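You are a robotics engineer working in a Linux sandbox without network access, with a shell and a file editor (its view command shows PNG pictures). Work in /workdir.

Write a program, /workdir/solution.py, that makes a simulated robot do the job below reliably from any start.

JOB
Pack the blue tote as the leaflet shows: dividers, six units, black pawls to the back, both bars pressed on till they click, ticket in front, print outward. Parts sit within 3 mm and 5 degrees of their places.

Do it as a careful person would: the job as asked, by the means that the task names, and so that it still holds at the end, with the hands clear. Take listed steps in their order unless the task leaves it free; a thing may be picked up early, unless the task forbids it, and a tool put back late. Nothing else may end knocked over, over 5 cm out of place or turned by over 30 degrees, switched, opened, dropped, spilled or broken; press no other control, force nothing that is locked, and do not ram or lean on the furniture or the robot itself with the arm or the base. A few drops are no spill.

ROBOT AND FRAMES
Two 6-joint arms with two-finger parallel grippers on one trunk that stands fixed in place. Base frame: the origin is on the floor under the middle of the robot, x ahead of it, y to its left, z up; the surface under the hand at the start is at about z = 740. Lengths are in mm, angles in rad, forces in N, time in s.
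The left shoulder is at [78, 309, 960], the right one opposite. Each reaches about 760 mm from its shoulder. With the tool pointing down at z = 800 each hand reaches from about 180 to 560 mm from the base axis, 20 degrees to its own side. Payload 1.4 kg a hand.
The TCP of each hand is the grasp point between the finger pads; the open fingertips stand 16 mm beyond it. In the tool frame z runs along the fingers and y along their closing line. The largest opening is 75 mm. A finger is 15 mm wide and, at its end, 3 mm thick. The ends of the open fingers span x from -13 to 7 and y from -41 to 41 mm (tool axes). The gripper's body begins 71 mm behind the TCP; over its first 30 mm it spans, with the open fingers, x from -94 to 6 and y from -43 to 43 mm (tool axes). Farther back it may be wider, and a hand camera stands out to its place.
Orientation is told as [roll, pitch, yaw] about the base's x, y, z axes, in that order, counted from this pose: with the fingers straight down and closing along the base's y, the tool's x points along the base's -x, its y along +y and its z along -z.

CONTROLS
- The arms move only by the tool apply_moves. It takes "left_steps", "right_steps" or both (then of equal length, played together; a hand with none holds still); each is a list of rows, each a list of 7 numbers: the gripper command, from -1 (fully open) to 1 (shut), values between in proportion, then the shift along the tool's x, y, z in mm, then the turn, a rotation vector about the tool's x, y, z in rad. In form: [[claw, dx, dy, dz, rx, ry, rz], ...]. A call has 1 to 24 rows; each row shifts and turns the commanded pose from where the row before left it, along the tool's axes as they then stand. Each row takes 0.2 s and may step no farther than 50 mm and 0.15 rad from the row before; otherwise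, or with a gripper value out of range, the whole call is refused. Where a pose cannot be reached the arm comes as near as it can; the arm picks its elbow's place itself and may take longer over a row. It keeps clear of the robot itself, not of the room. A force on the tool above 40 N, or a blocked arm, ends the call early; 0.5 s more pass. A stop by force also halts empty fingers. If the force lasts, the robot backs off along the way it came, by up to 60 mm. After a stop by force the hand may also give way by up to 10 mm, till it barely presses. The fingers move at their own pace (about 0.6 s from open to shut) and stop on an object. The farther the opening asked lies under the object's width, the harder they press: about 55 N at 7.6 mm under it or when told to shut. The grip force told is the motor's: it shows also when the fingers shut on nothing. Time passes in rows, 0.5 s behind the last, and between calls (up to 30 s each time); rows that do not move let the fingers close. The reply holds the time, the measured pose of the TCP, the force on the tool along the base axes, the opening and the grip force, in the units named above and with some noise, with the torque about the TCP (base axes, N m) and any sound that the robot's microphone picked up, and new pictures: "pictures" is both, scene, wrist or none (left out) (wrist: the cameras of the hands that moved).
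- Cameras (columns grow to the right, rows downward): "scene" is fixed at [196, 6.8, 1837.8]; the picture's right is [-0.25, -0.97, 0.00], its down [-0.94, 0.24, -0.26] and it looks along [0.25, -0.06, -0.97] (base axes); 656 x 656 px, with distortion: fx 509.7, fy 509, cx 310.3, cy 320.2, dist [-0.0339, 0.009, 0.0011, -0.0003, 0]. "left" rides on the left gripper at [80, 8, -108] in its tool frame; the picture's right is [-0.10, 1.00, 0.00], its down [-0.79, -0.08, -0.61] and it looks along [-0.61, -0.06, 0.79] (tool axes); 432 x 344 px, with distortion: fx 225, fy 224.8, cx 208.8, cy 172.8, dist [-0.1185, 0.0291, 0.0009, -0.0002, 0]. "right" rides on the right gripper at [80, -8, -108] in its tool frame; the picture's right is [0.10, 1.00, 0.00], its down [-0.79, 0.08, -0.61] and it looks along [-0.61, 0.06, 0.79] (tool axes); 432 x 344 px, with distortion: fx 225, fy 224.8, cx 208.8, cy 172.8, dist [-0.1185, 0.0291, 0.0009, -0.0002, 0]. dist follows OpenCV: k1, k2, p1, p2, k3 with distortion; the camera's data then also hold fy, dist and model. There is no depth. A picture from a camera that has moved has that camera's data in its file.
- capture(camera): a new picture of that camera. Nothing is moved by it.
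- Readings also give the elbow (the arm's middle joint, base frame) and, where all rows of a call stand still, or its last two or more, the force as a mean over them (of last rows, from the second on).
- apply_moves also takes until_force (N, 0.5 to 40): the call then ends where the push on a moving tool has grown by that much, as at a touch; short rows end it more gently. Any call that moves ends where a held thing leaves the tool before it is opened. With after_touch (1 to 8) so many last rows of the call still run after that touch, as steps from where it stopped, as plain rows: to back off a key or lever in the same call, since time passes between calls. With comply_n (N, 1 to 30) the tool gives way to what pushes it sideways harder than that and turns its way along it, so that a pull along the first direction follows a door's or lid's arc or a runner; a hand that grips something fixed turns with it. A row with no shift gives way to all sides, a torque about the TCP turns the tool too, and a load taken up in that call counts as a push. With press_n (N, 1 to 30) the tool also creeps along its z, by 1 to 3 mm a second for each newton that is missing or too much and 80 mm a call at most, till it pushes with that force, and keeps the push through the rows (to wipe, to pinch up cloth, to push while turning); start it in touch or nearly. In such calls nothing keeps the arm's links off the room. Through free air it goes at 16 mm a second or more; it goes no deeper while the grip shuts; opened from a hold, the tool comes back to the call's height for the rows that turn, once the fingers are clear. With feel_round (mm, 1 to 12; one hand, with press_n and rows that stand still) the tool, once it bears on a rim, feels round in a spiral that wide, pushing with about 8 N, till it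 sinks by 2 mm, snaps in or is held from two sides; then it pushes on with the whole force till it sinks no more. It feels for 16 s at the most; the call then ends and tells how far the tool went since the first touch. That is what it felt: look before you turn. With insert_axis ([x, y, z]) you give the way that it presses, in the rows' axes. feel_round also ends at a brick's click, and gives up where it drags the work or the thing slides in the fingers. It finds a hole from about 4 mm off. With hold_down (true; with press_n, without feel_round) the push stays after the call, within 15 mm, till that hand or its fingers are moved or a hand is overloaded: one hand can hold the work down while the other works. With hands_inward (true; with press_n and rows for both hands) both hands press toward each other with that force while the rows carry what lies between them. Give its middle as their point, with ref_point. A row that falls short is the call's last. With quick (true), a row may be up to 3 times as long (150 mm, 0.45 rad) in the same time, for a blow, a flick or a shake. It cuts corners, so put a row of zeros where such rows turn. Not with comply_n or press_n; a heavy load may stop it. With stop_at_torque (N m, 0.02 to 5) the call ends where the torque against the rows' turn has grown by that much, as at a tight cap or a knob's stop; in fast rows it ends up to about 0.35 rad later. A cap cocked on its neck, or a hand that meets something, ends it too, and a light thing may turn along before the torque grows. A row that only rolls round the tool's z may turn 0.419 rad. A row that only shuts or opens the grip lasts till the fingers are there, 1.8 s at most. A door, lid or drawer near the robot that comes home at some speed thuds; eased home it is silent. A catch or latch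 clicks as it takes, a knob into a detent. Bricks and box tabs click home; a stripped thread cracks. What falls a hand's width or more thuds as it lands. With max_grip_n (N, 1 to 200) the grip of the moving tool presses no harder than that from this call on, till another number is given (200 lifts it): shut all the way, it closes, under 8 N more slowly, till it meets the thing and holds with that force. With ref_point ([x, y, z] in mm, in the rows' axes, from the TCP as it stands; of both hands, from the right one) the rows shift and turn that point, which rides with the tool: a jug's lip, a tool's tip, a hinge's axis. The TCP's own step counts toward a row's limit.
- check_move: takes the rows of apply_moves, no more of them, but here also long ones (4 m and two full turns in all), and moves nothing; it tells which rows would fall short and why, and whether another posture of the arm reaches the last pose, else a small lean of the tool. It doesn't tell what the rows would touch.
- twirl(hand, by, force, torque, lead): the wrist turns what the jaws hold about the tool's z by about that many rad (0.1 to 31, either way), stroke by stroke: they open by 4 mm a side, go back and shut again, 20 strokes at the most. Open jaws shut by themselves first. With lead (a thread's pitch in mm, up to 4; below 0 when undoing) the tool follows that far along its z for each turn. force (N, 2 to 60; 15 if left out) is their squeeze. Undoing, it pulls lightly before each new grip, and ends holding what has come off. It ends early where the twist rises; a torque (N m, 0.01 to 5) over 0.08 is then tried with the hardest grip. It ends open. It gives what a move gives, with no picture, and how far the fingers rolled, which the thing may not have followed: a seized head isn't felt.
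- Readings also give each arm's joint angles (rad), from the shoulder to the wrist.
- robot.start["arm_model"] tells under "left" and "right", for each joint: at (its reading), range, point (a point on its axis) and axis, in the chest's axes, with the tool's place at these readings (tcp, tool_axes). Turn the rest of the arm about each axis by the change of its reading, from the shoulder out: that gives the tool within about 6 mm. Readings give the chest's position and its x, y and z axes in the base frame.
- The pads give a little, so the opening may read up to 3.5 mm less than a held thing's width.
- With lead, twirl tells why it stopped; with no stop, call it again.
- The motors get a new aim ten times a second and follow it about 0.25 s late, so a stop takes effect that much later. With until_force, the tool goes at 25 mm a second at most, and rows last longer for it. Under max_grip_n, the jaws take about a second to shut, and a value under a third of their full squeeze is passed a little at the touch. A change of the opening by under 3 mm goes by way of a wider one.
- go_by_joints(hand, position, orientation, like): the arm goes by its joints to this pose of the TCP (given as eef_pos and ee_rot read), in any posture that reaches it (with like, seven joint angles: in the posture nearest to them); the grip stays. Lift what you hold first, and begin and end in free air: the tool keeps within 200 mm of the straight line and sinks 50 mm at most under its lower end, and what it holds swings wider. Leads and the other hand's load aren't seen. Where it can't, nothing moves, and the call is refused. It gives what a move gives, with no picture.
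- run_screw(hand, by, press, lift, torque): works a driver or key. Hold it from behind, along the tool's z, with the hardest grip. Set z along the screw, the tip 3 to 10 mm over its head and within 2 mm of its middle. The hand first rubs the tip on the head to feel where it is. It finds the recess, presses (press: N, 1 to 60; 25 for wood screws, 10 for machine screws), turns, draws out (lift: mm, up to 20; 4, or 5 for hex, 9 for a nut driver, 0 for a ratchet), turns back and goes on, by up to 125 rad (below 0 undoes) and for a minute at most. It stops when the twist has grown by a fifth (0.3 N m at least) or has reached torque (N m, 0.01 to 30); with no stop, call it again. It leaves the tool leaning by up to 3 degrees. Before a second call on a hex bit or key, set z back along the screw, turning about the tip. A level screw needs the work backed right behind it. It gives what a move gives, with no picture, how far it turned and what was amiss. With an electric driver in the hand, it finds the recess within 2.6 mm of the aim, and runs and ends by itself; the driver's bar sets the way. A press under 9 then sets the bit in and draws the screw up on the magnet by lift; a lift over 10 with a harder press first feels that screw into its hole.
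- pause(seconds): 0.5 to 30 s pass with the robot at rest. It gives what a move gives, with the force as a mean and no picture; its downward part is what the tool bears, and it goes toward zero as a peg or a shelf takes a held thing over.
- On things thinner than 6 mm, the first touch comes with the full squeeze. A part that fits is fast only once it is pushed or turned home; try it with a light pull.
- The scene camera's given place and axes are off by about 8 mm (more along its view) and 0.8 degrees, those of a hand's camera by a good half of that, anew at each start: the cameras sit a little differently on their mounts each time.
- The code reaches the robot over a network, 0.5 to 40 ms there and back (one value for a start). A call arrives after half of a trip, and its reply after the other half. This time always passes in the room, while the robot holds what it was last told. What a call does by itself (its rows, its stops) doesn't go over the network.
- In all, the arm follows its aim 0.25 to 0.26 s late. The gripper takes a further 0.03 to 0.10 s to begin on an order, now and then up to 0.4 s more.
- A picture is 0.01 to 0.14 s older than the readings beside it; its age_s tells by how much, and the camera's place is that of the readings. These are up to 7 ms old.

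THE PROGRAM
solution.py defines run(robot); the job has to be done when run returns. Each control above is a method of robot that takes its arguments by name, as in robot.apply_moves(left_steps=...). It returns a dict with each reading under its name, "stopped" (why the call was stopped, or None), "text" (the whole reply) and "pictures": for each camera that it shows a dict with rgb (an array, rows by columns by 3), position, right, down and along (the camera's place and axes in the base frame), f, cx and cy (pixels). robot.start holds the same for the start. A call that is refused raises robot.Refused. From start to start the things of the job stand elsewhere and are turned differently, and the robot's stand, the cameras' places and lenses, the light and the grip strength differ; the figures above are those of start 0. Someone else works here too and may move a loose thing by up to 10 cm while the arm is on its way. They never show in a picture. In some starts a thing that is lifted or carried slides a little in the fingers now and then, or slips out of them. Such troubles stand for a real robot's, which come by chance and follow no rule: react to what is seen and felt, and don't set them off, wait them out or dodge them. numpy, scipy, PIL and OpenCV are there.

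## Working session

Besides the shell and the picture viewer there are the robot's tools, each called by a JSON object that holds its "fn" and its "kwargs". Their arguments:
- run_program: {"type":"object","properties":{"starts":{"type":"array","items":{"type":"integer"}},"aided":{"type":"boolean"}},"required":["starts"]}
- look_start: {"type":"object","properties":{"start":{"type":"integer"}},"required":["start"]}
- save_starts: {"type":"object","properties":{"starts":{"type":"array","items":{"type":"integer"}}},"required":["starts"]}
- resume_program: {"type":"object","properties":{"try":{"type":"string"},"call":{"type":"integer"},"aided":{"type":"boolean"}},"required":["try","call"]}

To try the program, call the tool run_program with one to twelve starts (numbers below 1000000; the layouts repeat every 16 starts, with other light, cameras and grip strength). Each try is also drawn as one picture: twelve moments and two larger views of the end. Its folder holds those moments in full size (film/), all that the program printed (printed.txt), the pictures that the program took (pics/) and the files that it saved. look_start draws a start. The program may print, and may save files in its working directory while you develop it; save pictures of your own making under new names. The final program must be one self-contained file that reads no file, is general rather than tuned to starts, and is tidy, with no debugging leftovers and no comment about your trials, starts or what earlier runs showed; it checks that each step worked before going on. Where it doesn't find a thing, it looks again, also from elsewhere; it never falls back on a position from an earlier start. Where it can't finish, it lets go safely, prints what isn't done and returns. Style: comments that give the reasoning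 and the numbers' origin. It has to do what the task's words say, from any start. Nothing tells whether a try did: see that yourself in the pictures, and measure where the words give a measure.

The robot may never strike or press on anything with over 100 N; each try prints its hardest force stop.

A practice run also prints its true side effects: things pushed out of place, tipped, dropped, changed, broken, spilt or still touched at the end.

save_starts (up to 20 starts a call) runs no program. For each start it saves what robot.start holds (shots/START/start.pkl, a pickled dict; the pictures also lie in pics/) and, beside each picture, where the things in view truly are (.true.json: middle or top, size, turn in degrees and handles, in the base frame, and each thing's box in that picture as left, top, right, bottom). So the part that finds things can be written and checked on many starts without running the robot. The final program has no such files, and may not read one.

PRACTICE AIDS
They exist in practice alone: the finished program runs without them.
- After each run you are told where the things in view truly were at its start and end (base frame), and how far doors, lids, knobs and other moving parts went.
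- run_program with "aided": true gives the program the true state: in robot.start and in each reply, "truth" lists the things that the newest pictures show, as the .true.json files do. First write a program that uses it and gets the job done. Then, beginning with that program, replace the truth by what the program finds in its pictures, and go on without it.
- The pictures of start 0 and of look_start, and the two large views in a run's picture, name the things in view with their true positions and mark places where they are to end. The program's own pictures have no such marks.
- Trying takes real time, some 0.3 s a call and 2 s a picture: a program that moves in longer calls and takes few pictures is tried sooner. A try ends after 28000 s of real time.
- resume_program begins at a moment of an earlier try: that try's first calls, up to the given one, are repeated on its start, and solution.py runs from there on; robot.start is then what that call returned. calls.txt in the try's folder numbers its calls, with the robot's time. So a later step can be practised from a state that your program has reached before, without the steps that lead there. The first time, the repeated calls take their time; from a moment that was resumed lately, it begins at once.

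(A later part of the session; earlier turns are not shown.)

```bash
cd /workdir; cat src/e_parts.py src/f_find.py
```

```text
# ----------------------------------------------------------------------------
# The parts, and the ways to grip them
# ----------------------------------------------------------------------------

LEANS = np.arange(-30, 61, 5) * DEG
TIP = np.array([0.0, 0.0, 16.5])  # the middle of the fingertips' ends, 13 mm wide


def grip_at(x, y, lowest, yaw, lean):
    """A tool pose with the fingertips' ends at x, y, their lower corner at this height."""
    axes = hand_axes(yaw, lean)
    return pose((x, y, lowest + 6.5 * abs(np.sin(lean))) - axes @ TIP, axes)


class Part(Thing):
    """grips are tool poses in the part's frame. Each has its cost, the width that the fingers
    close on, and the opening that they come down with."""

    just_found = False  # by a search, which sees more than the look before a grip

    def set_grips(self, rows):
        self.grips, self.costs, self.widths, self.openings = (np.array(column) for column in zip(*rows))
        self.use_grip(0)

    def use_grip(self, index):
        self.width, self.opening = self.widths[index], self.openings[index]
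        return self.grips[index]

    def lose(self):
        """Its pose is unknown from now on; last_seen is where to start looking."""
        self.last_seen = self.frame
        if isinstance(self.carrier, Arm):
            self.carrier.held = None
        self.carrier = self.nominal = None

    def keys(self, arm):
        """The points that have to hit their places, in the frame of the tool that holds it."""
        return place(inv(arm.tool) @ self.frame, self.tips)

    def take(self, arm):
        """From now on it rides in this hand, squared up and centred by the fingers."""
        self.taken_from = self.frame
        held = inv(arm.tool) @ self.frame
        if self.round:
            turn = np.cross(held[:3, 2], held[:3, 2] * (1, 0, 1))
        else:
            turn = np.cross(held[:3, 1], (0, np.sign(held[1, 1]), 0))
        held = pose(TIP, rot(turn)) @ pose(-TIP) @ held
        held[1, 3] = 0.0
        self.put(arm.tool @ held, [0.7, 0.25, 0.7, 0.006, 0.008, 0.006], arm)
        arm.held = self

    @property
    def round(self):
        """Gripped on a tube, which can roll between the pads; flat sides cannot."""
        return self.width == 2 * TUBE_RADIUS


class Strip(Part):
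    """A divider, bar or ticket: pinched across, with the fingertips at one of these depths
    below its top. A shallow grip lets the hand lean farther, and so reach farther."""

    def __init__(self, belief, name, shape, depths):
        super().__init__(belief, name, shape)
        end, half, top = shape.high
        self.tips = np.array([(s * min(end, SOCKET_X), 0, shape.low[2]) for s in (1, -1)])
        rows = []
        for x, yaw, lean, depth in itertools.product(np.arange(-110, 111, 10.0), (0, np.pi), LEANS, depths):
            middle = x - depth * np.tan(lean) * np.cos(yaw) / 2  # of what the pads cover
            if abs(middle) < end - 18:
                cost = (middle / 55) ** 2 + (lean / 0.6) ** 2 + 1.5 * (1 - depth / depths[0])
                rows.append((grip_at(x, 0, top - depth, yaw, lean), cost, 2 * half, 2 * half + 12))
        self.set_grips(rows)


class Unit(Part):
    """Gripped by its tube from any side; low on it, unless the pawl's cup is in the way. Where
    the tube is out of reach, the square end is gripped across, just over the screws' ears."""

    def __init__(self, belief):
        super().__init__(belief, "unit", unit_shape())
        self.tips = np.c_[ring(0, 0, 25, 3), np.zeros(3)]
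        rows = []
        for lowest, yaw, lean in itertools.product((33.0, 39.5), np.arange(0, 360, 10) * DEG, LEANS):
            beyond = 9 * np.sin(lean) - 2  # so that the tube's axis crosses the pads
            rows.append((grip_at(beyond * np.cos(yaw), beyond * np.sin(yaw), lowest, yaw, lean),
                         (lowest - 33) / 13 + (lean / 0.6) ** 2, 2 * TUBE_RADIUS, 2 * TUBE_RADIUS + 16))
        for x, lean in itertools.product(np.arange(-34, -21, 2.0), np.arange(45, 63, 1.25) * DEG):
            rows.append((grip_at(x, 0, 22.0, 0, lean), 12 - (x + 22) / 4 + (lean / 0.6) ** 2, 2 * UNIT_RADIUS, OPEN))
        self.set_grips(rows)


# ----------------------------------------------------------------------------
# Finding the things
# ----------------------------------------------------------------------------

BENCH_MIDDLE = np.array([500.0, 0.0])  # of what both arms reach
RACK_VIEWS = [(-30, 0, 0), (10, 80, 10), (10, 35, 10)]


def standing(shift, turn):
    """Sigmas of a thing that stands on something level."""
    return np.array([shift, shift, 0.3, 0.002, 0.002, turn])


class Survey(Bench):
    def __init__(self, robot):
        super().__init__(robot)
        self.tote, self.rack = self.add(Thing, "tote", tote_shape()), self.add(Thing, "rack", rack_shape())
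        self.surroundings = self.add(Thing, "surroundings", surroundings_shape())
        self.long = self.add(Strip, "long divider", divider_shape(LONG), (22, 16, 11))
        self.shorts = [self.add(Strip, "short divider", divider_shape(SHORT), (22, 16, 11)) for _ in range(2)]
        self.units = [self.add(Unit) for _ in range(6)]
        self.bars = [self.add(Strip, "bar", bar_shape(), (9.5,)) for _ in range(2)]
        self.ticket = self.add(Strip, "ticket", ticket_shape(), (20,))
        self.tote_lost = False

    def survey(self):
        for name, arm in self.arms.items():
            self.see([arm.view(self.robot.start["pictures"][name])], arm.parts)
        overview = self.find_tote()
        self.expect_rack()
        self.see([overview], [self.tote], self.bars)  # the yellow bars give the rack roughly
        self.calibrate(self.left)
        self.find_units()
        self.park(self.left)
        self.calibrate(self.right)
        self.find_rack_parts()

    def looks(self, centre):
        """Views of the bench round centre, from ever other places. The scene camera's comes
        first, unless it stands so low that the things hide each other."""
        if self.robot.start["pictures"]["scene"]["along"][2] < -0.7:
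            for arm in sorted(self.arms.values(), key=lambda arm: -arm.side * arm.tool[1, 3]):
                self.park(arm)
            yield self.picture()
        for x, y, yaw in ((0, 0, 0), (110, 0, 20), (-110, 0, -20), (0, 200, 0), (0, -200, 0), (0, 0, 60)):
            target = np.r_[centre[:2] + (x, y), TABLE_Z + 20]
            arm = self.left if target[1] > -50 else self.right
            view = self.view_from(arm, target, yaw * arm.side * DEG, 360, 5 * DEG)
            if view:
                if self.tote.nominal is not None:
                    self.see([view], [], [self.tote])
                yield view

    def find_tote(self):
        for view in self.looks(BENCH_MIDDLE):
            for likeness, frame in sweep(view, self.tote.shape, TABLE_Z, BENCH_MIDDLE, 280,
                                         np.arange(-24, 25, 6) * DEG, [])[:2]:
                before, nominal = self.belief.copy(), self.tote.nominal
                self.tote.put(frame, standing(25, 0.05))
                if likeness > 0.25 and self.see([view], [self.tote]):
                    return view
                self.belief.restore(before)
                self.tote.nominal = nominal
        raise Trouble("the tote was not found")

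    def expect_rack(self):
        """Rack and leaflet belong to the packing station, as the tote's place does."""
        station = flat(*self.tote.frame[:2, 3], TABLE_Z)
        self.surroundings.put(station, np.zeros(6))
        self.rack.put(shifted(station, (*RACK_FROM_TOTE, 0)), standing(15, 0.02))
        on_rack = [(self.long, 0, LONG_ROW, RACK_TOP, 0), (self.ticket, *TICKET_CLIP, RACK_TOP, np.pi / 2)]
        on_rack += [(bar, 0, row, RACK_TOP, 0) for bar, row in zip(self.bars, BAR_ROWS)]
        for thing, *at in on_rack:
            thing.put(self.rack.frame @ flat(*at), standing(3, 0.015), self.rack)

    def calibrate(self, arm):
        """Views of the tote in unlike postures tell how the arm departs from its readings."""
        good = 0
        for yaw, lean, distance in ((0, 10, 290), (-55, 15, 260), (45, 15, 260), (0, 35, 260),
                                    (-30, 0, 300), (20, 25, 300), (-80, 20, 260)):
            target = place(self.tote.frame, (-20, 30 * arm.side, 40))
            view = self.view_from(arm, target, yaw * arm.side * DEG, distance, lean * DEG)
            if view and self.see([view], [self.tote], accept=0.65):
                self.see([view], arm.parts)
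                good += 1
            if good == 4:
                return
        if good < 2:
            raise Trouble(f"the {arm.name} hand's camera does not find the tote")

    def find_rack_parts(self):
        """A view along the dividers tells their rows, those from the side how far along they
        stand. A short one may stand anywhere between the long one and the rack's edge."""
        views = []
        for x, yaw, lean in RACK_VIEWS:
            view = self.view_from(self.right, place(self.rack.frame, (x, 45, 50)), yaw * DEG, 250, lean * DEG)
            if view:
                self.rack.unsettle(standing(2, 0.004))
                self.see([view], [], [self.rack, self.tote, self.long, self.ticket, *self.bars])
                views.append(self.freeze(view, self.rack))
        places = [self.rack.frame @ flat(SHORT_X - 8, y, RACK_TOP) for y in np.arange(16, 100, 7)]
        for short in self.shorts + self.shorts[:1]:  # the first once more, as the second hides it
            short.last_seen = places[len(places) // 2]
            self.choose(views, short, places, [12, 4, 0.3, 0.004, 0.002, 0.035], self.rack)

    def choose(self, views, thing, frames, sigmas, carrier=None):
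        """Of several guesses, keep the one that ends best on the views' edges, but not on those
        of another thing."""
        before, ends = self.belief.copy(), []
        for frame in frames:
            thing.put(frame, sigmas, carrier)
            if all(self.stands_alone(thing) and self.see(views, [thing], accept=0.5) for _ in range(2)):
                ends.append((self.fit.rating, thing.nominal, self.belief.copy()))
            self.belief.restore(before)
        _, thing.nominal, state = max(ends, key=lambda end: end[0], default=(0, None, before))
        self.belief.restore(state)
        return bool(ends)

    def stands_alone(self, thing):
        return self.gap(place(thing.frame, [(0, 0, thing.shape.high[2] - 2)]), [thing]) > 6

    def find_units(self, centre=None):
        """Give each unit that is not located one of the likely places."""
        lost = [unit for unit in self.units if unit.nominal is None]
        shape = self.units[0].shape
        centre = place(self.tote.frame, (50, 290, 0)) if centre is None else centre
        for view in self.looks(centre):
            for likeness, frame in sweep(view, shape, TABLE_Z, centre, 280, np.arange(8) * 45 * DEG, []):
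                if lost and likeness > 0.45 and self.gap(place(frame, [(0, 0, 45)])) > 30:
                    for likeness, frame in sweep(view, shape, TABLE_Z, frame[:3, 3], 14, np.arange(24) * 15 * DEG, [])[:1]:
                        lost[0].put(frame, standing(4, 0.12))
                        if likeness > 0.62:
                            self.see([view], lost[:1])
                            lost.pop(0).unsettle(standing(2, 0.03))
                        else:
                            lost[0].nominal = None
            if not lost:
                return
        raise Trouble("a unit was not found")

    def find_lost(self):
        if self.tote_lost:
            self.find_tote()
        for part in self.things:
            if part.nominal is None:
                self.search(part)
                part.just_found = True

    def close_views(self, target):
        """Views of a place from two or three sides."""
        arm, views = self.left if target[1] > self.tote.frame[1, 3] - 50 else self.right, []
        for yaw in (10, -65, 50):
            view = self.view_from(arm, target, yaw * arm.side * DEG, 270, 5 * DEG)
            if view:
                self.see([view], [], [self.tote, self.rack])
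                views.append(self.freeze(view, self.tote))
        return views

    def search(self, part):
        middle = place(part.last_seen, (part.shape.low + part.shape.high) / 2)
        if self.choose(self.close_views(middle), part, [part.last_seen], [5, 5, 1, 0.02, 0.02, 0.05]):
            return
        if part in self.units:
            return self.find_units(part.last_seen[:3, 3])
        raise Trouble(f"the {part.name} was not found")
```

```bash
cd /workdir; cat src/g_hands.py src/h_job.py
```

```text
# ----------------------------------------------------------------------------
# Picking parts up and setting them down
# ----------------------------------------------------------------------------

RISE = 78.0  # mm: lifts a part from the tote's floor, or from the rack, clear of everything


def raised(frame, height):
    return shifted(frame, height * UP)


class Relief:
    """A height map with 1 mm cells round a place: it tests many grips at once, each with
    its way down from above."""

    HALF = 300

    def __init__(self, centre, bodies):
        self.corner = centre[:2] - self.HALF
        self.heights = np.full((2 * self.HALF,) * 2, TABLE_Z, np.float32)
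        solids = [place(frame, corners) for shape, frame in bodies for corners in shape.corners]
        for points in sorted(solids, key=lambda points: points[:, 2].max()):
            outline = cv2.convexHull(np.rint(points[:, :2] - self.corner).astype(np.int32))
            cv2.fillConvexPoly(self.heights, outline, points[:, 2].max())

    def clears(self, tools, points, beside, above):
        """For each tool pose, whether its points keep these distances (mm)."""
        disc = cv2.getStructuringElement(cv2.MORPH_ELLIPSE, (2 * beside + 1,) * 2)
        placed = points @ tools[:, :3, :3].transpose(0, 2, 1) + tools[:, None, :3, 3]
        x, y = np.clip(placed[..., :2] - self.corner + 0.5, 0, 2 * self.HALF - 1).astype(int).T
        return (placed[..., 2].T > cv2.dilate(self.heights, disc)[y, x] + above).all(0)


class Hands(Survey):
    def rate(self, arm, part, frame):
        """Each grip's cost with the part at frame: low where the joints have room, infinite
        out of reach or where the hand does not fit. The fingers are better known than the
        camera, so they may pass closer."""
        tools = frame @ part.grips
        margin = np.minimum(arm.margin(tools), arm.margin(pose(RISE * UP) @ tools))
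        good = margin > 0.02
        if good.any():
            others = [(thing.shape, thing.frame) for thing in self.located([part])]
            relief = Relief(frame[:3, 3], others + [(part.shape, frame)])
            for opening in set(part.openings):
                some = good & (part.openings == opening)
                good[some] = relief.clears(tools[some], arm.outline(opening, (1, -1)), 3, 2)
            good[good] = relief.clears(tools[good], arm.outline(0, (0,)), 8, 8)
        return np.where(good, (part.costs + 0.12 / (abs(margin) + 0.05)) / 2, np.inf)

    def confirm(self, arm, part, shift):
        """Look whether a part that stands free is still where it was, give or take shift (mm).
        A divider is seen edge on from here, and shows only some of its edges."""
        part.unsettle(standing(shift, shift / 100))
        self.tote.unsettle(standing(0.5, 0.002))
        view = self.picture(arm)
        return self.see([view], [part], [self.tote, self.rack], 0.5) or (
            part.width < 6 and self.see([view], [part], accept=0.4))

    def pick(self, arm, part, index):
        grip = part.use_grip(index)
        arm.set_opening(OPEN)
        self.travel(arm, raised(part.frame @ grip, RISE))
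        seen = self.confirm(arm, part, 2.5) or part.just_found
        part.just_found = False
        if seen:
            arm.set_opening(part.opening)
            arm.move(raised(part.frame @ grip, 34))
            seen = self.confirm(arm, part, 0.7) or self.shares.get(part, 1) > 0.25
        if not seen:
            part.lose()
            raise Trouble(f"the {part.name} is not where it was")
        arm.move(arm.hovering(part.frame @ grip, 5), 8)
        arm.aim(part.frame @ grip, TIP[None], 1.2)
        arm.land(part.frame @ grip, TIP[None], 0)
        arm.set_opening(0)
        part.take(arm)
        arm.check_grip()
        arm.move(raised(arm.tool, RISE), 12)

    def watch(self, arm, tools, target, yaw):
        """Have the other hand's camera look at target from the side, clear of these tool poses."""
        watcher, postures = self.other(arm), [arm.joints_for(tool) for tool in tools]
        for distance in (230, 260, 300, 340, 380, 420):
            vantage = self.vantage(watcher, target, yaw, distance, 30 * DEG)
            if vantage is not None and all(
                    self.arm_gap(watcher, watcher.joints_for(vantage), joints) > 38 for joints in postures):
                self.travel(watcher, vantage)
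                return [watcher, arm]
        return [arm]

    def track(self, thing, views, sigmas, factors, accept=0.6):
        """Find a thing anew that may have moved by sigmas, or else by some factors of that.
        True if one of the views shows it, None if it is hidden from all."""
        for factor in factors:
            before, shares = self.belief.copy(), []
            thing.unsettle(factor * sigmas)
            for view in views:
                self.see([view], [thing], accept=accept)
                shares += self.shares.values()
            if not shares or max(shares) >= accept:
                return True if shares else None
            self.belief.restore(before)
        return False

    def check_tote(self, views):
        """The tote is light: a part that jams can drag it along. If it is missed again just after
        a search has found it, that is put down to the view."""
        missed = self.track(self.tote, views, standing(0.7, 0.003), (1, 6, 30), 0.55) is False
        self.tote_lost = missed and not self.tote_lost
        if self.tote_lost:
            raise Trouble("the tote is not where it was")

    def look_at_load(self, arm, cameras, slide):
        """The load may have slid by so many mm in the fingers, and turned by as many degrees.
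        Where it does not show, but the opening tells of it, it is taken to sit as before."""
        part, views = arm.held, [self.picture(camera) for camera in cameras]
        self.check_tote(views)
        sigmas = slide * np.array([1, 0.03, 1, 0.03 * DEG, DEG, DEG if part.round else 0.03 * DEG])
        found = self.track(part, views, sigmas, (1, 3))
        if found is False and part.width < 6:
            raise Trouble(f"the {part.name} is not seen in the hand")
        return found

    def target(self, arm, goal, height=0.0):
        """The tool's pose that has its load this high over goal, which is in the tote's frame."""
        return arm.tool_for(raised(self.tote.frame @ goal, height))

    def misfit(self, part, goal):
        """How far each of the part's tips is from its place, along the tote's axes."""
        return place(inv(self.tote.frame) @ part.frame, part.tips) - place(goal, part.tips)

    def arrive(self, arm, goal, height, cameras):
        """Carry the load to this height over goal, and see how it sits in the hand there.
        Gives the cameras to go on with."""
        self.travel(arm, self.target(arm, goal, height))
        if not self.look_at_load(arm, cameras, 3.0) and cameras == [arm]:
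            tools = [raised(arm.tool, rise) for rise in (-height, -height / 2, 0)]
            cameras = self.watch(arm, tools, arm.held.frame[:3, 3], 70 * DEG * arm.side)
            self.look_at_load(arm, cameras, 3.0)
        return cameras

    def approach(self, arm, goal, hover, beyond, cameras):
        """Land the load at goal from a hover so many mm over it."""
        part = arm.held
        height = max(25, TOTE_RIM + 20 - place(goal, part.tips)[0, 2])
        cameras = self.arrive(arm, goal, height, cameras)
        if height > hover + 20 and not self.lower(arm, goal, hover + 15, 20, 1.6):
            self.back_out(arm, goal, height)
        arm.move(arm.hovering(self.target(arm, goal), hover), 10)
        self.look_at_load(arm, cameras, 1.0)
        arm.aim(self.target(arm, goal), part.keys(arm), 0.6)
        arm.land(self.target(arm, goal), part.keys(arm), beyond)

    def lower(self, arm, goal, end, stroke, slack):
        """Bring the load down to end (mm over goal) in strokes, each begun within slack of the
        line; false if it is stopped. The arm is so soft that a stroke against a stop leans on
        it with only 0.4 N per mm. Friction alone can swallow a short stroke, so a longer one
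        has to confirm the stop."""
        stopped = False
        while True:
            misfit = self.misfit(arm.held, goal)
            if abs(misfit[:, :2]).max() > slack:
                arm.move(self.target(arm, goal, misfit[:, 2].mean()), trust=3.5)
            height = self.misfit(arm.held, goal)[:, 2].mean() - stroke - 3 * stopped
            height = end if height < end + stroke / 5 else height
            arm.move(self.target(arm, goal, height), max(4, stroke / 3), trust=3.5)
            short = self.misfit(arm.held, goal)[:, 2].mean() > height + 2.7 + 0.3 * stroke + 1.5 * stopped
            if (short and (stopped or stroke > 10)) or height == end:
                return not short
            stopped = short

    def back_out(self, arm, goal, height):
        """Give up this try, and draw the load straight up till it is that high over goal."""
        arm.move(raised(arm.tool, height - self.misfit(arm.held, goal)[:, 2].min()), 8, trust=0)
        raise Trouble(f"the {arm.held.name} does not go in")

    def release(self, arm, frame, sigmas, carrier):
        """Let go of the load, which is then expected at frame, and rise clear of it."""
        part, arm.held = arm.held, None
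        part.put(frame, sigmas, carrier)
        arm.relax()
        arm.set_opening(part.opening)
        arm.move(raised(arm.tool, 55), 12)
        arm.set_opening(OPEN)

    def press(self, point, forces):
        """Press on a point (tote's frame) with shut fingertips, harder step by step; true if
        something snapped. The hand that can stand most upright does it, as a leaning wrist
        gives way."""
        options = []
        for arm, yaw, lean in itertools.product(self.arms.values(), (-25, 0, 25), LEANS[LEANS >= 0]):
            tool = grip_at(*place(self.tote.frame, point), yaw * DEG, lean)
            margin = arm.margin(np.array([tool, raised(tool, 40)])).min()
            if margin > 0.05:
                options.append((lean + 0.06 / margin + abs(yaw) / 500, arm, inv(self.tote.frame) @ tool))
        _, arm, tool = min(options, key=lambda option: option[0])
        arm.set_opening(0)
        self.travel(arm, raised(self.tote.frame @ tool, 40))
        self.check_tote([self.picture(arm)])
        arm.move(arm.hovering(self.tote.frame @ tool, 7), 12)
        arm.aim(self.tote.frame @ tool, TIP[None], 1.2)
        arm.land(self.tote.frame @ tool, TIP[None], 3)
        for force in forces:
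            if not self.snapped():
                arm.push(place(arm.tool, TIP), force)
        arm.relax()
        arm.move(raised(arm.tool, 40), trust=0)
        arm.set_opening(OPEN)
        self.tote.unsettle(standing(2, 0.01))
        return self.snapped()

    def snapped(self):
        return "snap" in self.heard or "click" in self.heard


# ----------------------------------------------------------------------------
# The job
# ----------------------------------------------------------------------------

HALF_TURN = flat(0, 0, 0, np.pi)

# A strip's places in the tote's frame, as the leaflet shows them, and the way there: the
# height at which it is about to meet its guides, the hover over that, how far it then goes
# in short strokes, and the side from which the other hand watches.
Seat = collections.namedtuple("Seat", "places entry hover gentle watch_yaw")


def either_way(frame):
    return [frame, frame @ HALF_TURN]


# A divider's corners are cut off over 14 mm, and wedge in the tote if pushed beside the slots.
LONG_SEAT = Seat(either_way(flat(0, 0, FLOOR, np.pi / 2)), SLOT_TOP + 2, 10, 26, 40 * DEG)
SHORT_SEATS = [Seat(either_way(flat(0, y, FLOOR)), SLOT_TOP + 2, 10, 26, 75 * DEG) for y in (SLOT_Y, -SLOT_Y)]
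BAR_SEATS = [Seat(either_way(flat(0, y, TOTE_RIM)), TOTE_RIM + PIN_LENGTH - 1, 7, 0, 80 * DEG)
             for y in (SOCKET_Y, -SOCKET_Y)]
TICKET_SEAT = Seat([flat(-107.7, 0, 14, np.pi / 2)], POCKET_TOP, 0, 0, 20 * DEG)
# The pocket leaves the ticket 1 mm of play, less than the arm can hit. So one corner is dipped
# into its open middle, laid against the tote's wall and slid into the pocket's side; these then
# guide the other corner in. Each row has the first corner's place (the aims lie 3 to 4 mm
# inside the walls), then the ticket's tilt, and its slew, which decides what touches first.
TICKET_WAY = [(-113, 23, 78, 15, 0), (-112.5, 23, 46, 15, 1), (-103.5, 23, 46, 15, 1), (-104, 40, 46, 15, 1),
              (-104.5, 41, 45, 0, -1), (-105, 39, 38, 0, 0)]
SEATED = 3.8  # mm over its place: the cameras see a seated strip 1 to 2 mm high
# Cells that are hard to reach come first, while the others can still serve as stopovers.
CELLS = [flat(52.5 * x, 88.9 * y, FLOOR) for x, y in ((1, -1), (-1, -1), (1, 0), (1, 1), (-1, 0), (-1, 1))]
TUBE_IN_CELL = pose((3.8, 0, 0))  # a unit sits in the middle of its cell, its tube a little behind
# Where an insertion has failed, the next aims lie round the first (mm along and across).
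AIM_OFFSETS = [(0, 0), (0, 0), (1.2, 0), (-1.2, 0), (0, 1.2), (0, -1.2)]
TRIES = 8


class Job(Hands):
    def __init__(self, robot):
        super().__init__(robot)
        self.packed = {}  # part: its place in the tote's frame
        self.spots = []  # places on the table where units have stood

    def holder(self, part):
        return part.carrier if isinstance(part.carrier, Arm) else None

    def persist(self, step, *arguments):
        """Repeat a step until it says that it is done."""
        trouble = Trouble("a part does not stay in its place")
        for attempt in range(TRIES):
            try:
                if step(attempt, *arguments):
                    return
            except Trouble as error:
                trouble = error
                self.recover(error)
        raise trouble

    def recover(self, error):
        for arm in self.arms.values():
            if self.clearance(arm, arm.joints) < 12:
                if not arm.held and arm.asked_opening == 0:
                    arm.set_opening(arm.opening + 12)
                arm.move(raised(arm.tool, 50), 10, trust=0)
        self.find_lost()

    def fetch(self, parts, places):
        """Take up whichever of these parts goes best to one of the places; give that place."""
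        frames = [self.tote.frame @ goal for goal in places]
        for part in parts:
            arm = self.holder(part)
            if arm:
                return arm, max(places, key=lambda goal: arm.margin(self.target(arm, goal)))
        options = []
        for arm, part in itertools.product(self.arms.values(), parts):
            here = self.rate(arm, part, part.frame)
            for goal, frame in zip(places, frames):
                costs = here + self.rate(arm, part, frame) if np.isfinite(here).any() else here
                options.append((costs.min(), arm, part, costs.argmin(), goal))
        cost, arm, part, grip, goal = min(options, key=lambda option: option[0])
        if cost == np.inf:
            raise Trouble(f"no grip takes the {part.name} to its place")
        self.pick(arm, part, grip)
        return arm, goal

    def enter_straight(self, attempt, arm, goal, seat, cameras):
        entry = seat.entry - goal[2, 3]
        aim = goal @ pose((*AIM_OFFSETS[attempt % len(AIM_OFFSETS)], 0))
        self.approach(arm, raised(aim, entry), seat.hover, 1, cameras)
        if not seat.gentle or self.lower(arm, aim, entry - seat.gentle, 5, 0.8):
            self.lower(arm, aim, -5, 14, 1.4)

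    def enter_by_corner(self, attempt, arm, goal, cameras):
        ways = [[pose((x, side * y, z), rot(np.multiply((-side * tilt, -1, -side * slew), DEG)) @ goal[:3, :3])
                 @ pose((-side * TICKET_SIZE / 2, 0, 0)) for x, y, z, tilt, slew in TICKET_WAY] for side in (1, -1)]
        room = [arm.margin(np.array([self.target(arm, frame) for frame in way])).min() for way in ways]
        way = ways[(np.argmax(room) + (attempt // 2) * (min(room) > 0.02)) % 2]
        cameras = self.arrive(arm, way[0], 0, cameras)
        arm.move(self.target(arm, way[1]), 10, trust=3.5)
        self.look_at_load(arm, cameras, 1.0)
        tools = [self.target(arm, frame) for frame in way[1:]]
        arm.follow([joints for start, end in zip(tools, tools[1:]) for joints in arm.line_path(end, 3, start)], trust=0)
        if self.misfit(arm.held, goal)[:, 2].max() < POCKET_TOP - 6 - goal[2, 3]:
            self.lower(arm, goal, -5, 14, 1.4)

    def insert(self, attempt, parts, seat):
        """Thread one of these parts into its guides and let go; true if it then sits there."""
        arm, goal = self.fetch([part for part in parts if part not in self.packed], seat.places)
        part, entry = arm.held, seat.entry - goal[2, 3]
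        tools = [self.target(arm, goal, height) for height in (0, entry, max(entry + 25, 55))]
        cameras = self.watch(arm, tools, place(self.tote.frame @ goal, (0, 0, entry)),
                             (seat.watch_yaw + (0, -15, 10)[attempt % 3] * DEG) * arm.side)
        self.heard = ""
        if part is self.ticket:
            self.enter_by_corner(attempt, arm, goal, cameras)
        else:
            self.enter_straight(attempt, arm, goal, seat, cameras)
        self.look_at_load(arm, cameras, 1.5)
        if self.misfit(part, goal)[:, 2].max() >= SEATED:
            self.back_out(arm, goal, entry + 25)
        self.release(arm, self.tote.frame @ goal, np.zeros(6), self.tote)
        views = [self.picture(camera) for camera in cameras]
        self.check_tote(views)
        if not self.track(part, views, np.array([0.8, 0.8, 2, 0.02, 0.02, 0.005]), (1,), 0.55):
            part.lose()
            self.find_lost()
        return self.accept(part, goal, abs(self.misfit(part, goal)).max() < SEATED)

    def accept(self, part, goal, sits):
        if sits:
            self.packed[part] = goal
            part.put(part.frame, standing(0.5, 0.003), self.tote)
        return sits

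    def latch_bar(self, attempt, goal):
        """Both pins snap together, at some 15 N; pressing on one end does nothing."""
        return self.snapped() or self.press(place(goal, (0, 0, BAR_HEIGHT)), (8, 12, 16, 20, 24))

    def stopovers(self, unit):
        """Free places to turn a unit at, or to leave it for the other hand."""
        frames = [self.tote.frame @ cell @ turn @ TUBE_IN_CELL for cell in CELLS for turn in (np.eye(4), HALF_TURN)]
        frames += [flat(*spot, TABLE_Z, yaw) for spot in self.spots for yaw in np.arange(8) * 45 * DEG]
        outline = unit.shape.outline[unit.shape.outline[:, 2] < UNIT_BODY + 1][::4]
        return [frame for frame in frames if self.gap(place(frame, outline), [unit], 8) > 3.5]

    def next_leg(self, unit, goal, stopovers):
        """The first leg of the cheapest way to goal: its cost in all, arm, grip and end.
        A leg costs as much as an awkward grip."""
        frames, arms = [goal, unit.frame, *stopovers], list(self.arms.values())
        rates = np.array([[self.rate(arm, unit, frame) for frame in frames] for arm in arms])
        legs = np.array([(rates + rates[:, [k]]).min((0, 2)) for k in range(len(frames))]) + 2.5
        remaining = np.r_[0, np.full(len(frames) - 1, np.inf)]
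        for _ in range(2):
            remaining = np.minimum(remaining, (legs + remaining).min(1))
        end = (legs[1] + remaining).argmin()
        side, grip = np.unravel_index((rates[:, 1] + rates[:, end]).argmin(), rates[:, 1].shape)
        return legs[1, end] + remaining[end], arms[side], grip, frames[end]

    def put_unit(self, attempt, goal):
        """One leg on a unit's way to goal; true once it stands there."""
        loose = [unit for unit in self.units if unit not in self.packed]
        unit = next((unit for unit in loose if self.holder(unit)), None)
        if not unit:
            frame = self.tote.frame @ goal
            inside = [unit for unit in loose if np.linalg.norm((unit.frame - frame)[:2, 3]) < 30]
            plans = [(*self.next_leg(unit, frame, []), unit) for unit in inside or loose]
            if min(plan[0] for plan in plans) > 6:
                nearest = sorted(inside or loose, key=lambda unit: np.linalg.norm(unit.frame[:2, 3] - (300, frame[1, 3])))
                plans += [(*self.next_leg(unit, frame, self.stopovers(unit)), unit) for unit in nearest[:1]]
            cost, arm, grip, end, unit = min(plans, key=lambda plan: plan[0])
            if cost == np.inf:
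                raise Trouble("no grip takes a unit to its cell")
            self.leg_end = inv(self.tote.frame) @ end
            self.pick(arm, unit, grip)
        arm, end = self.holder(unit), self.leg_end
        self.approach(arm, end, 5, 3.5, [arm])
        if self.misfit(unit, end)[:, 2].max() > 7:
            self.back_out(arm, end, RISE)
        in_tote = abs(end[1, 3]) < TOTE_Y
        self.release(arm, self.tote.frame @ end, standing(1.5, 0.03), self.tote if in_tote else None)
        if not self.see([self.picture(arm)], [unit], [self.tote]):
            unit.lose()
            self.find_lost()
        return self.accept(unit, goal, self.unit_sits(unit, goal))

    def unit_sits(self, unit, goal):
        """The task allows 3 mm and 5 degrees; the rest is left for the camera's error."""
        error = inv(self.tote.frame @ goal) @ unit.frame
        return np.linalg.norm(error[:2, 3]) < 2.0 and np.linalg.norm(rotvec(error[:3, :3])) < 3 * DEG

    def pack(self):
        self.survey()
        self.find_lost()
        self.spots = [unit.frame[:2, 3] for unit in self.located() if unit in self.units]
        self.persist(self.insert, [self.long], LONG_SEAT)
        for seat in SHORT_SEATS:
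            self.persist(self.insert, self.shorts, seat)
        for cell in CELLS:
            self.persist(self.put_unit, cell @ TUBE_IN_CELL)
        for seat in BAR_SEATS:
            self.persist(self.insert, self.bars, seat)
            self.persist(self.latch_bar, seat.places[0])
        self.persist(self.insert, [self.ticket], TICKET_SEAT)

    def let_go(self):
        """Stand what the hands still hold where it came from, and get clear of everything."""
        for arm in self.arms.values():
            with contextlib.suppress(Trouble):
                if arm.held:
                    goal = inv(self.tote.frame) @ arm.held.taken_from
                    self.travel(arm, self.target(arm, goal, RISE))
                    self.lower(arm, goal, -2, 10, 1.4)
            with contextlib.suppress(Trouble):
                if arm.held:
                    self.release(arm, arm.held.frame, np.zeros(6), None)
                self.park(arm)

    def undone(self):
        names = [part.name for part in self.things if isinstance(part, Part) and part not in self.packed]
        return [f"{count} x {name}" for name, count in collections.Counter(names).items()]


def run(robot):
    job = Job(robot)
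    try:
        job.pack()
    except (Trouble, robot.Refused) as trouble:
        print(f"Not finished, because {trouble}. Not packed: {', '.join(job.undone()) or 'nothing'}.")
    job.let_go()
```

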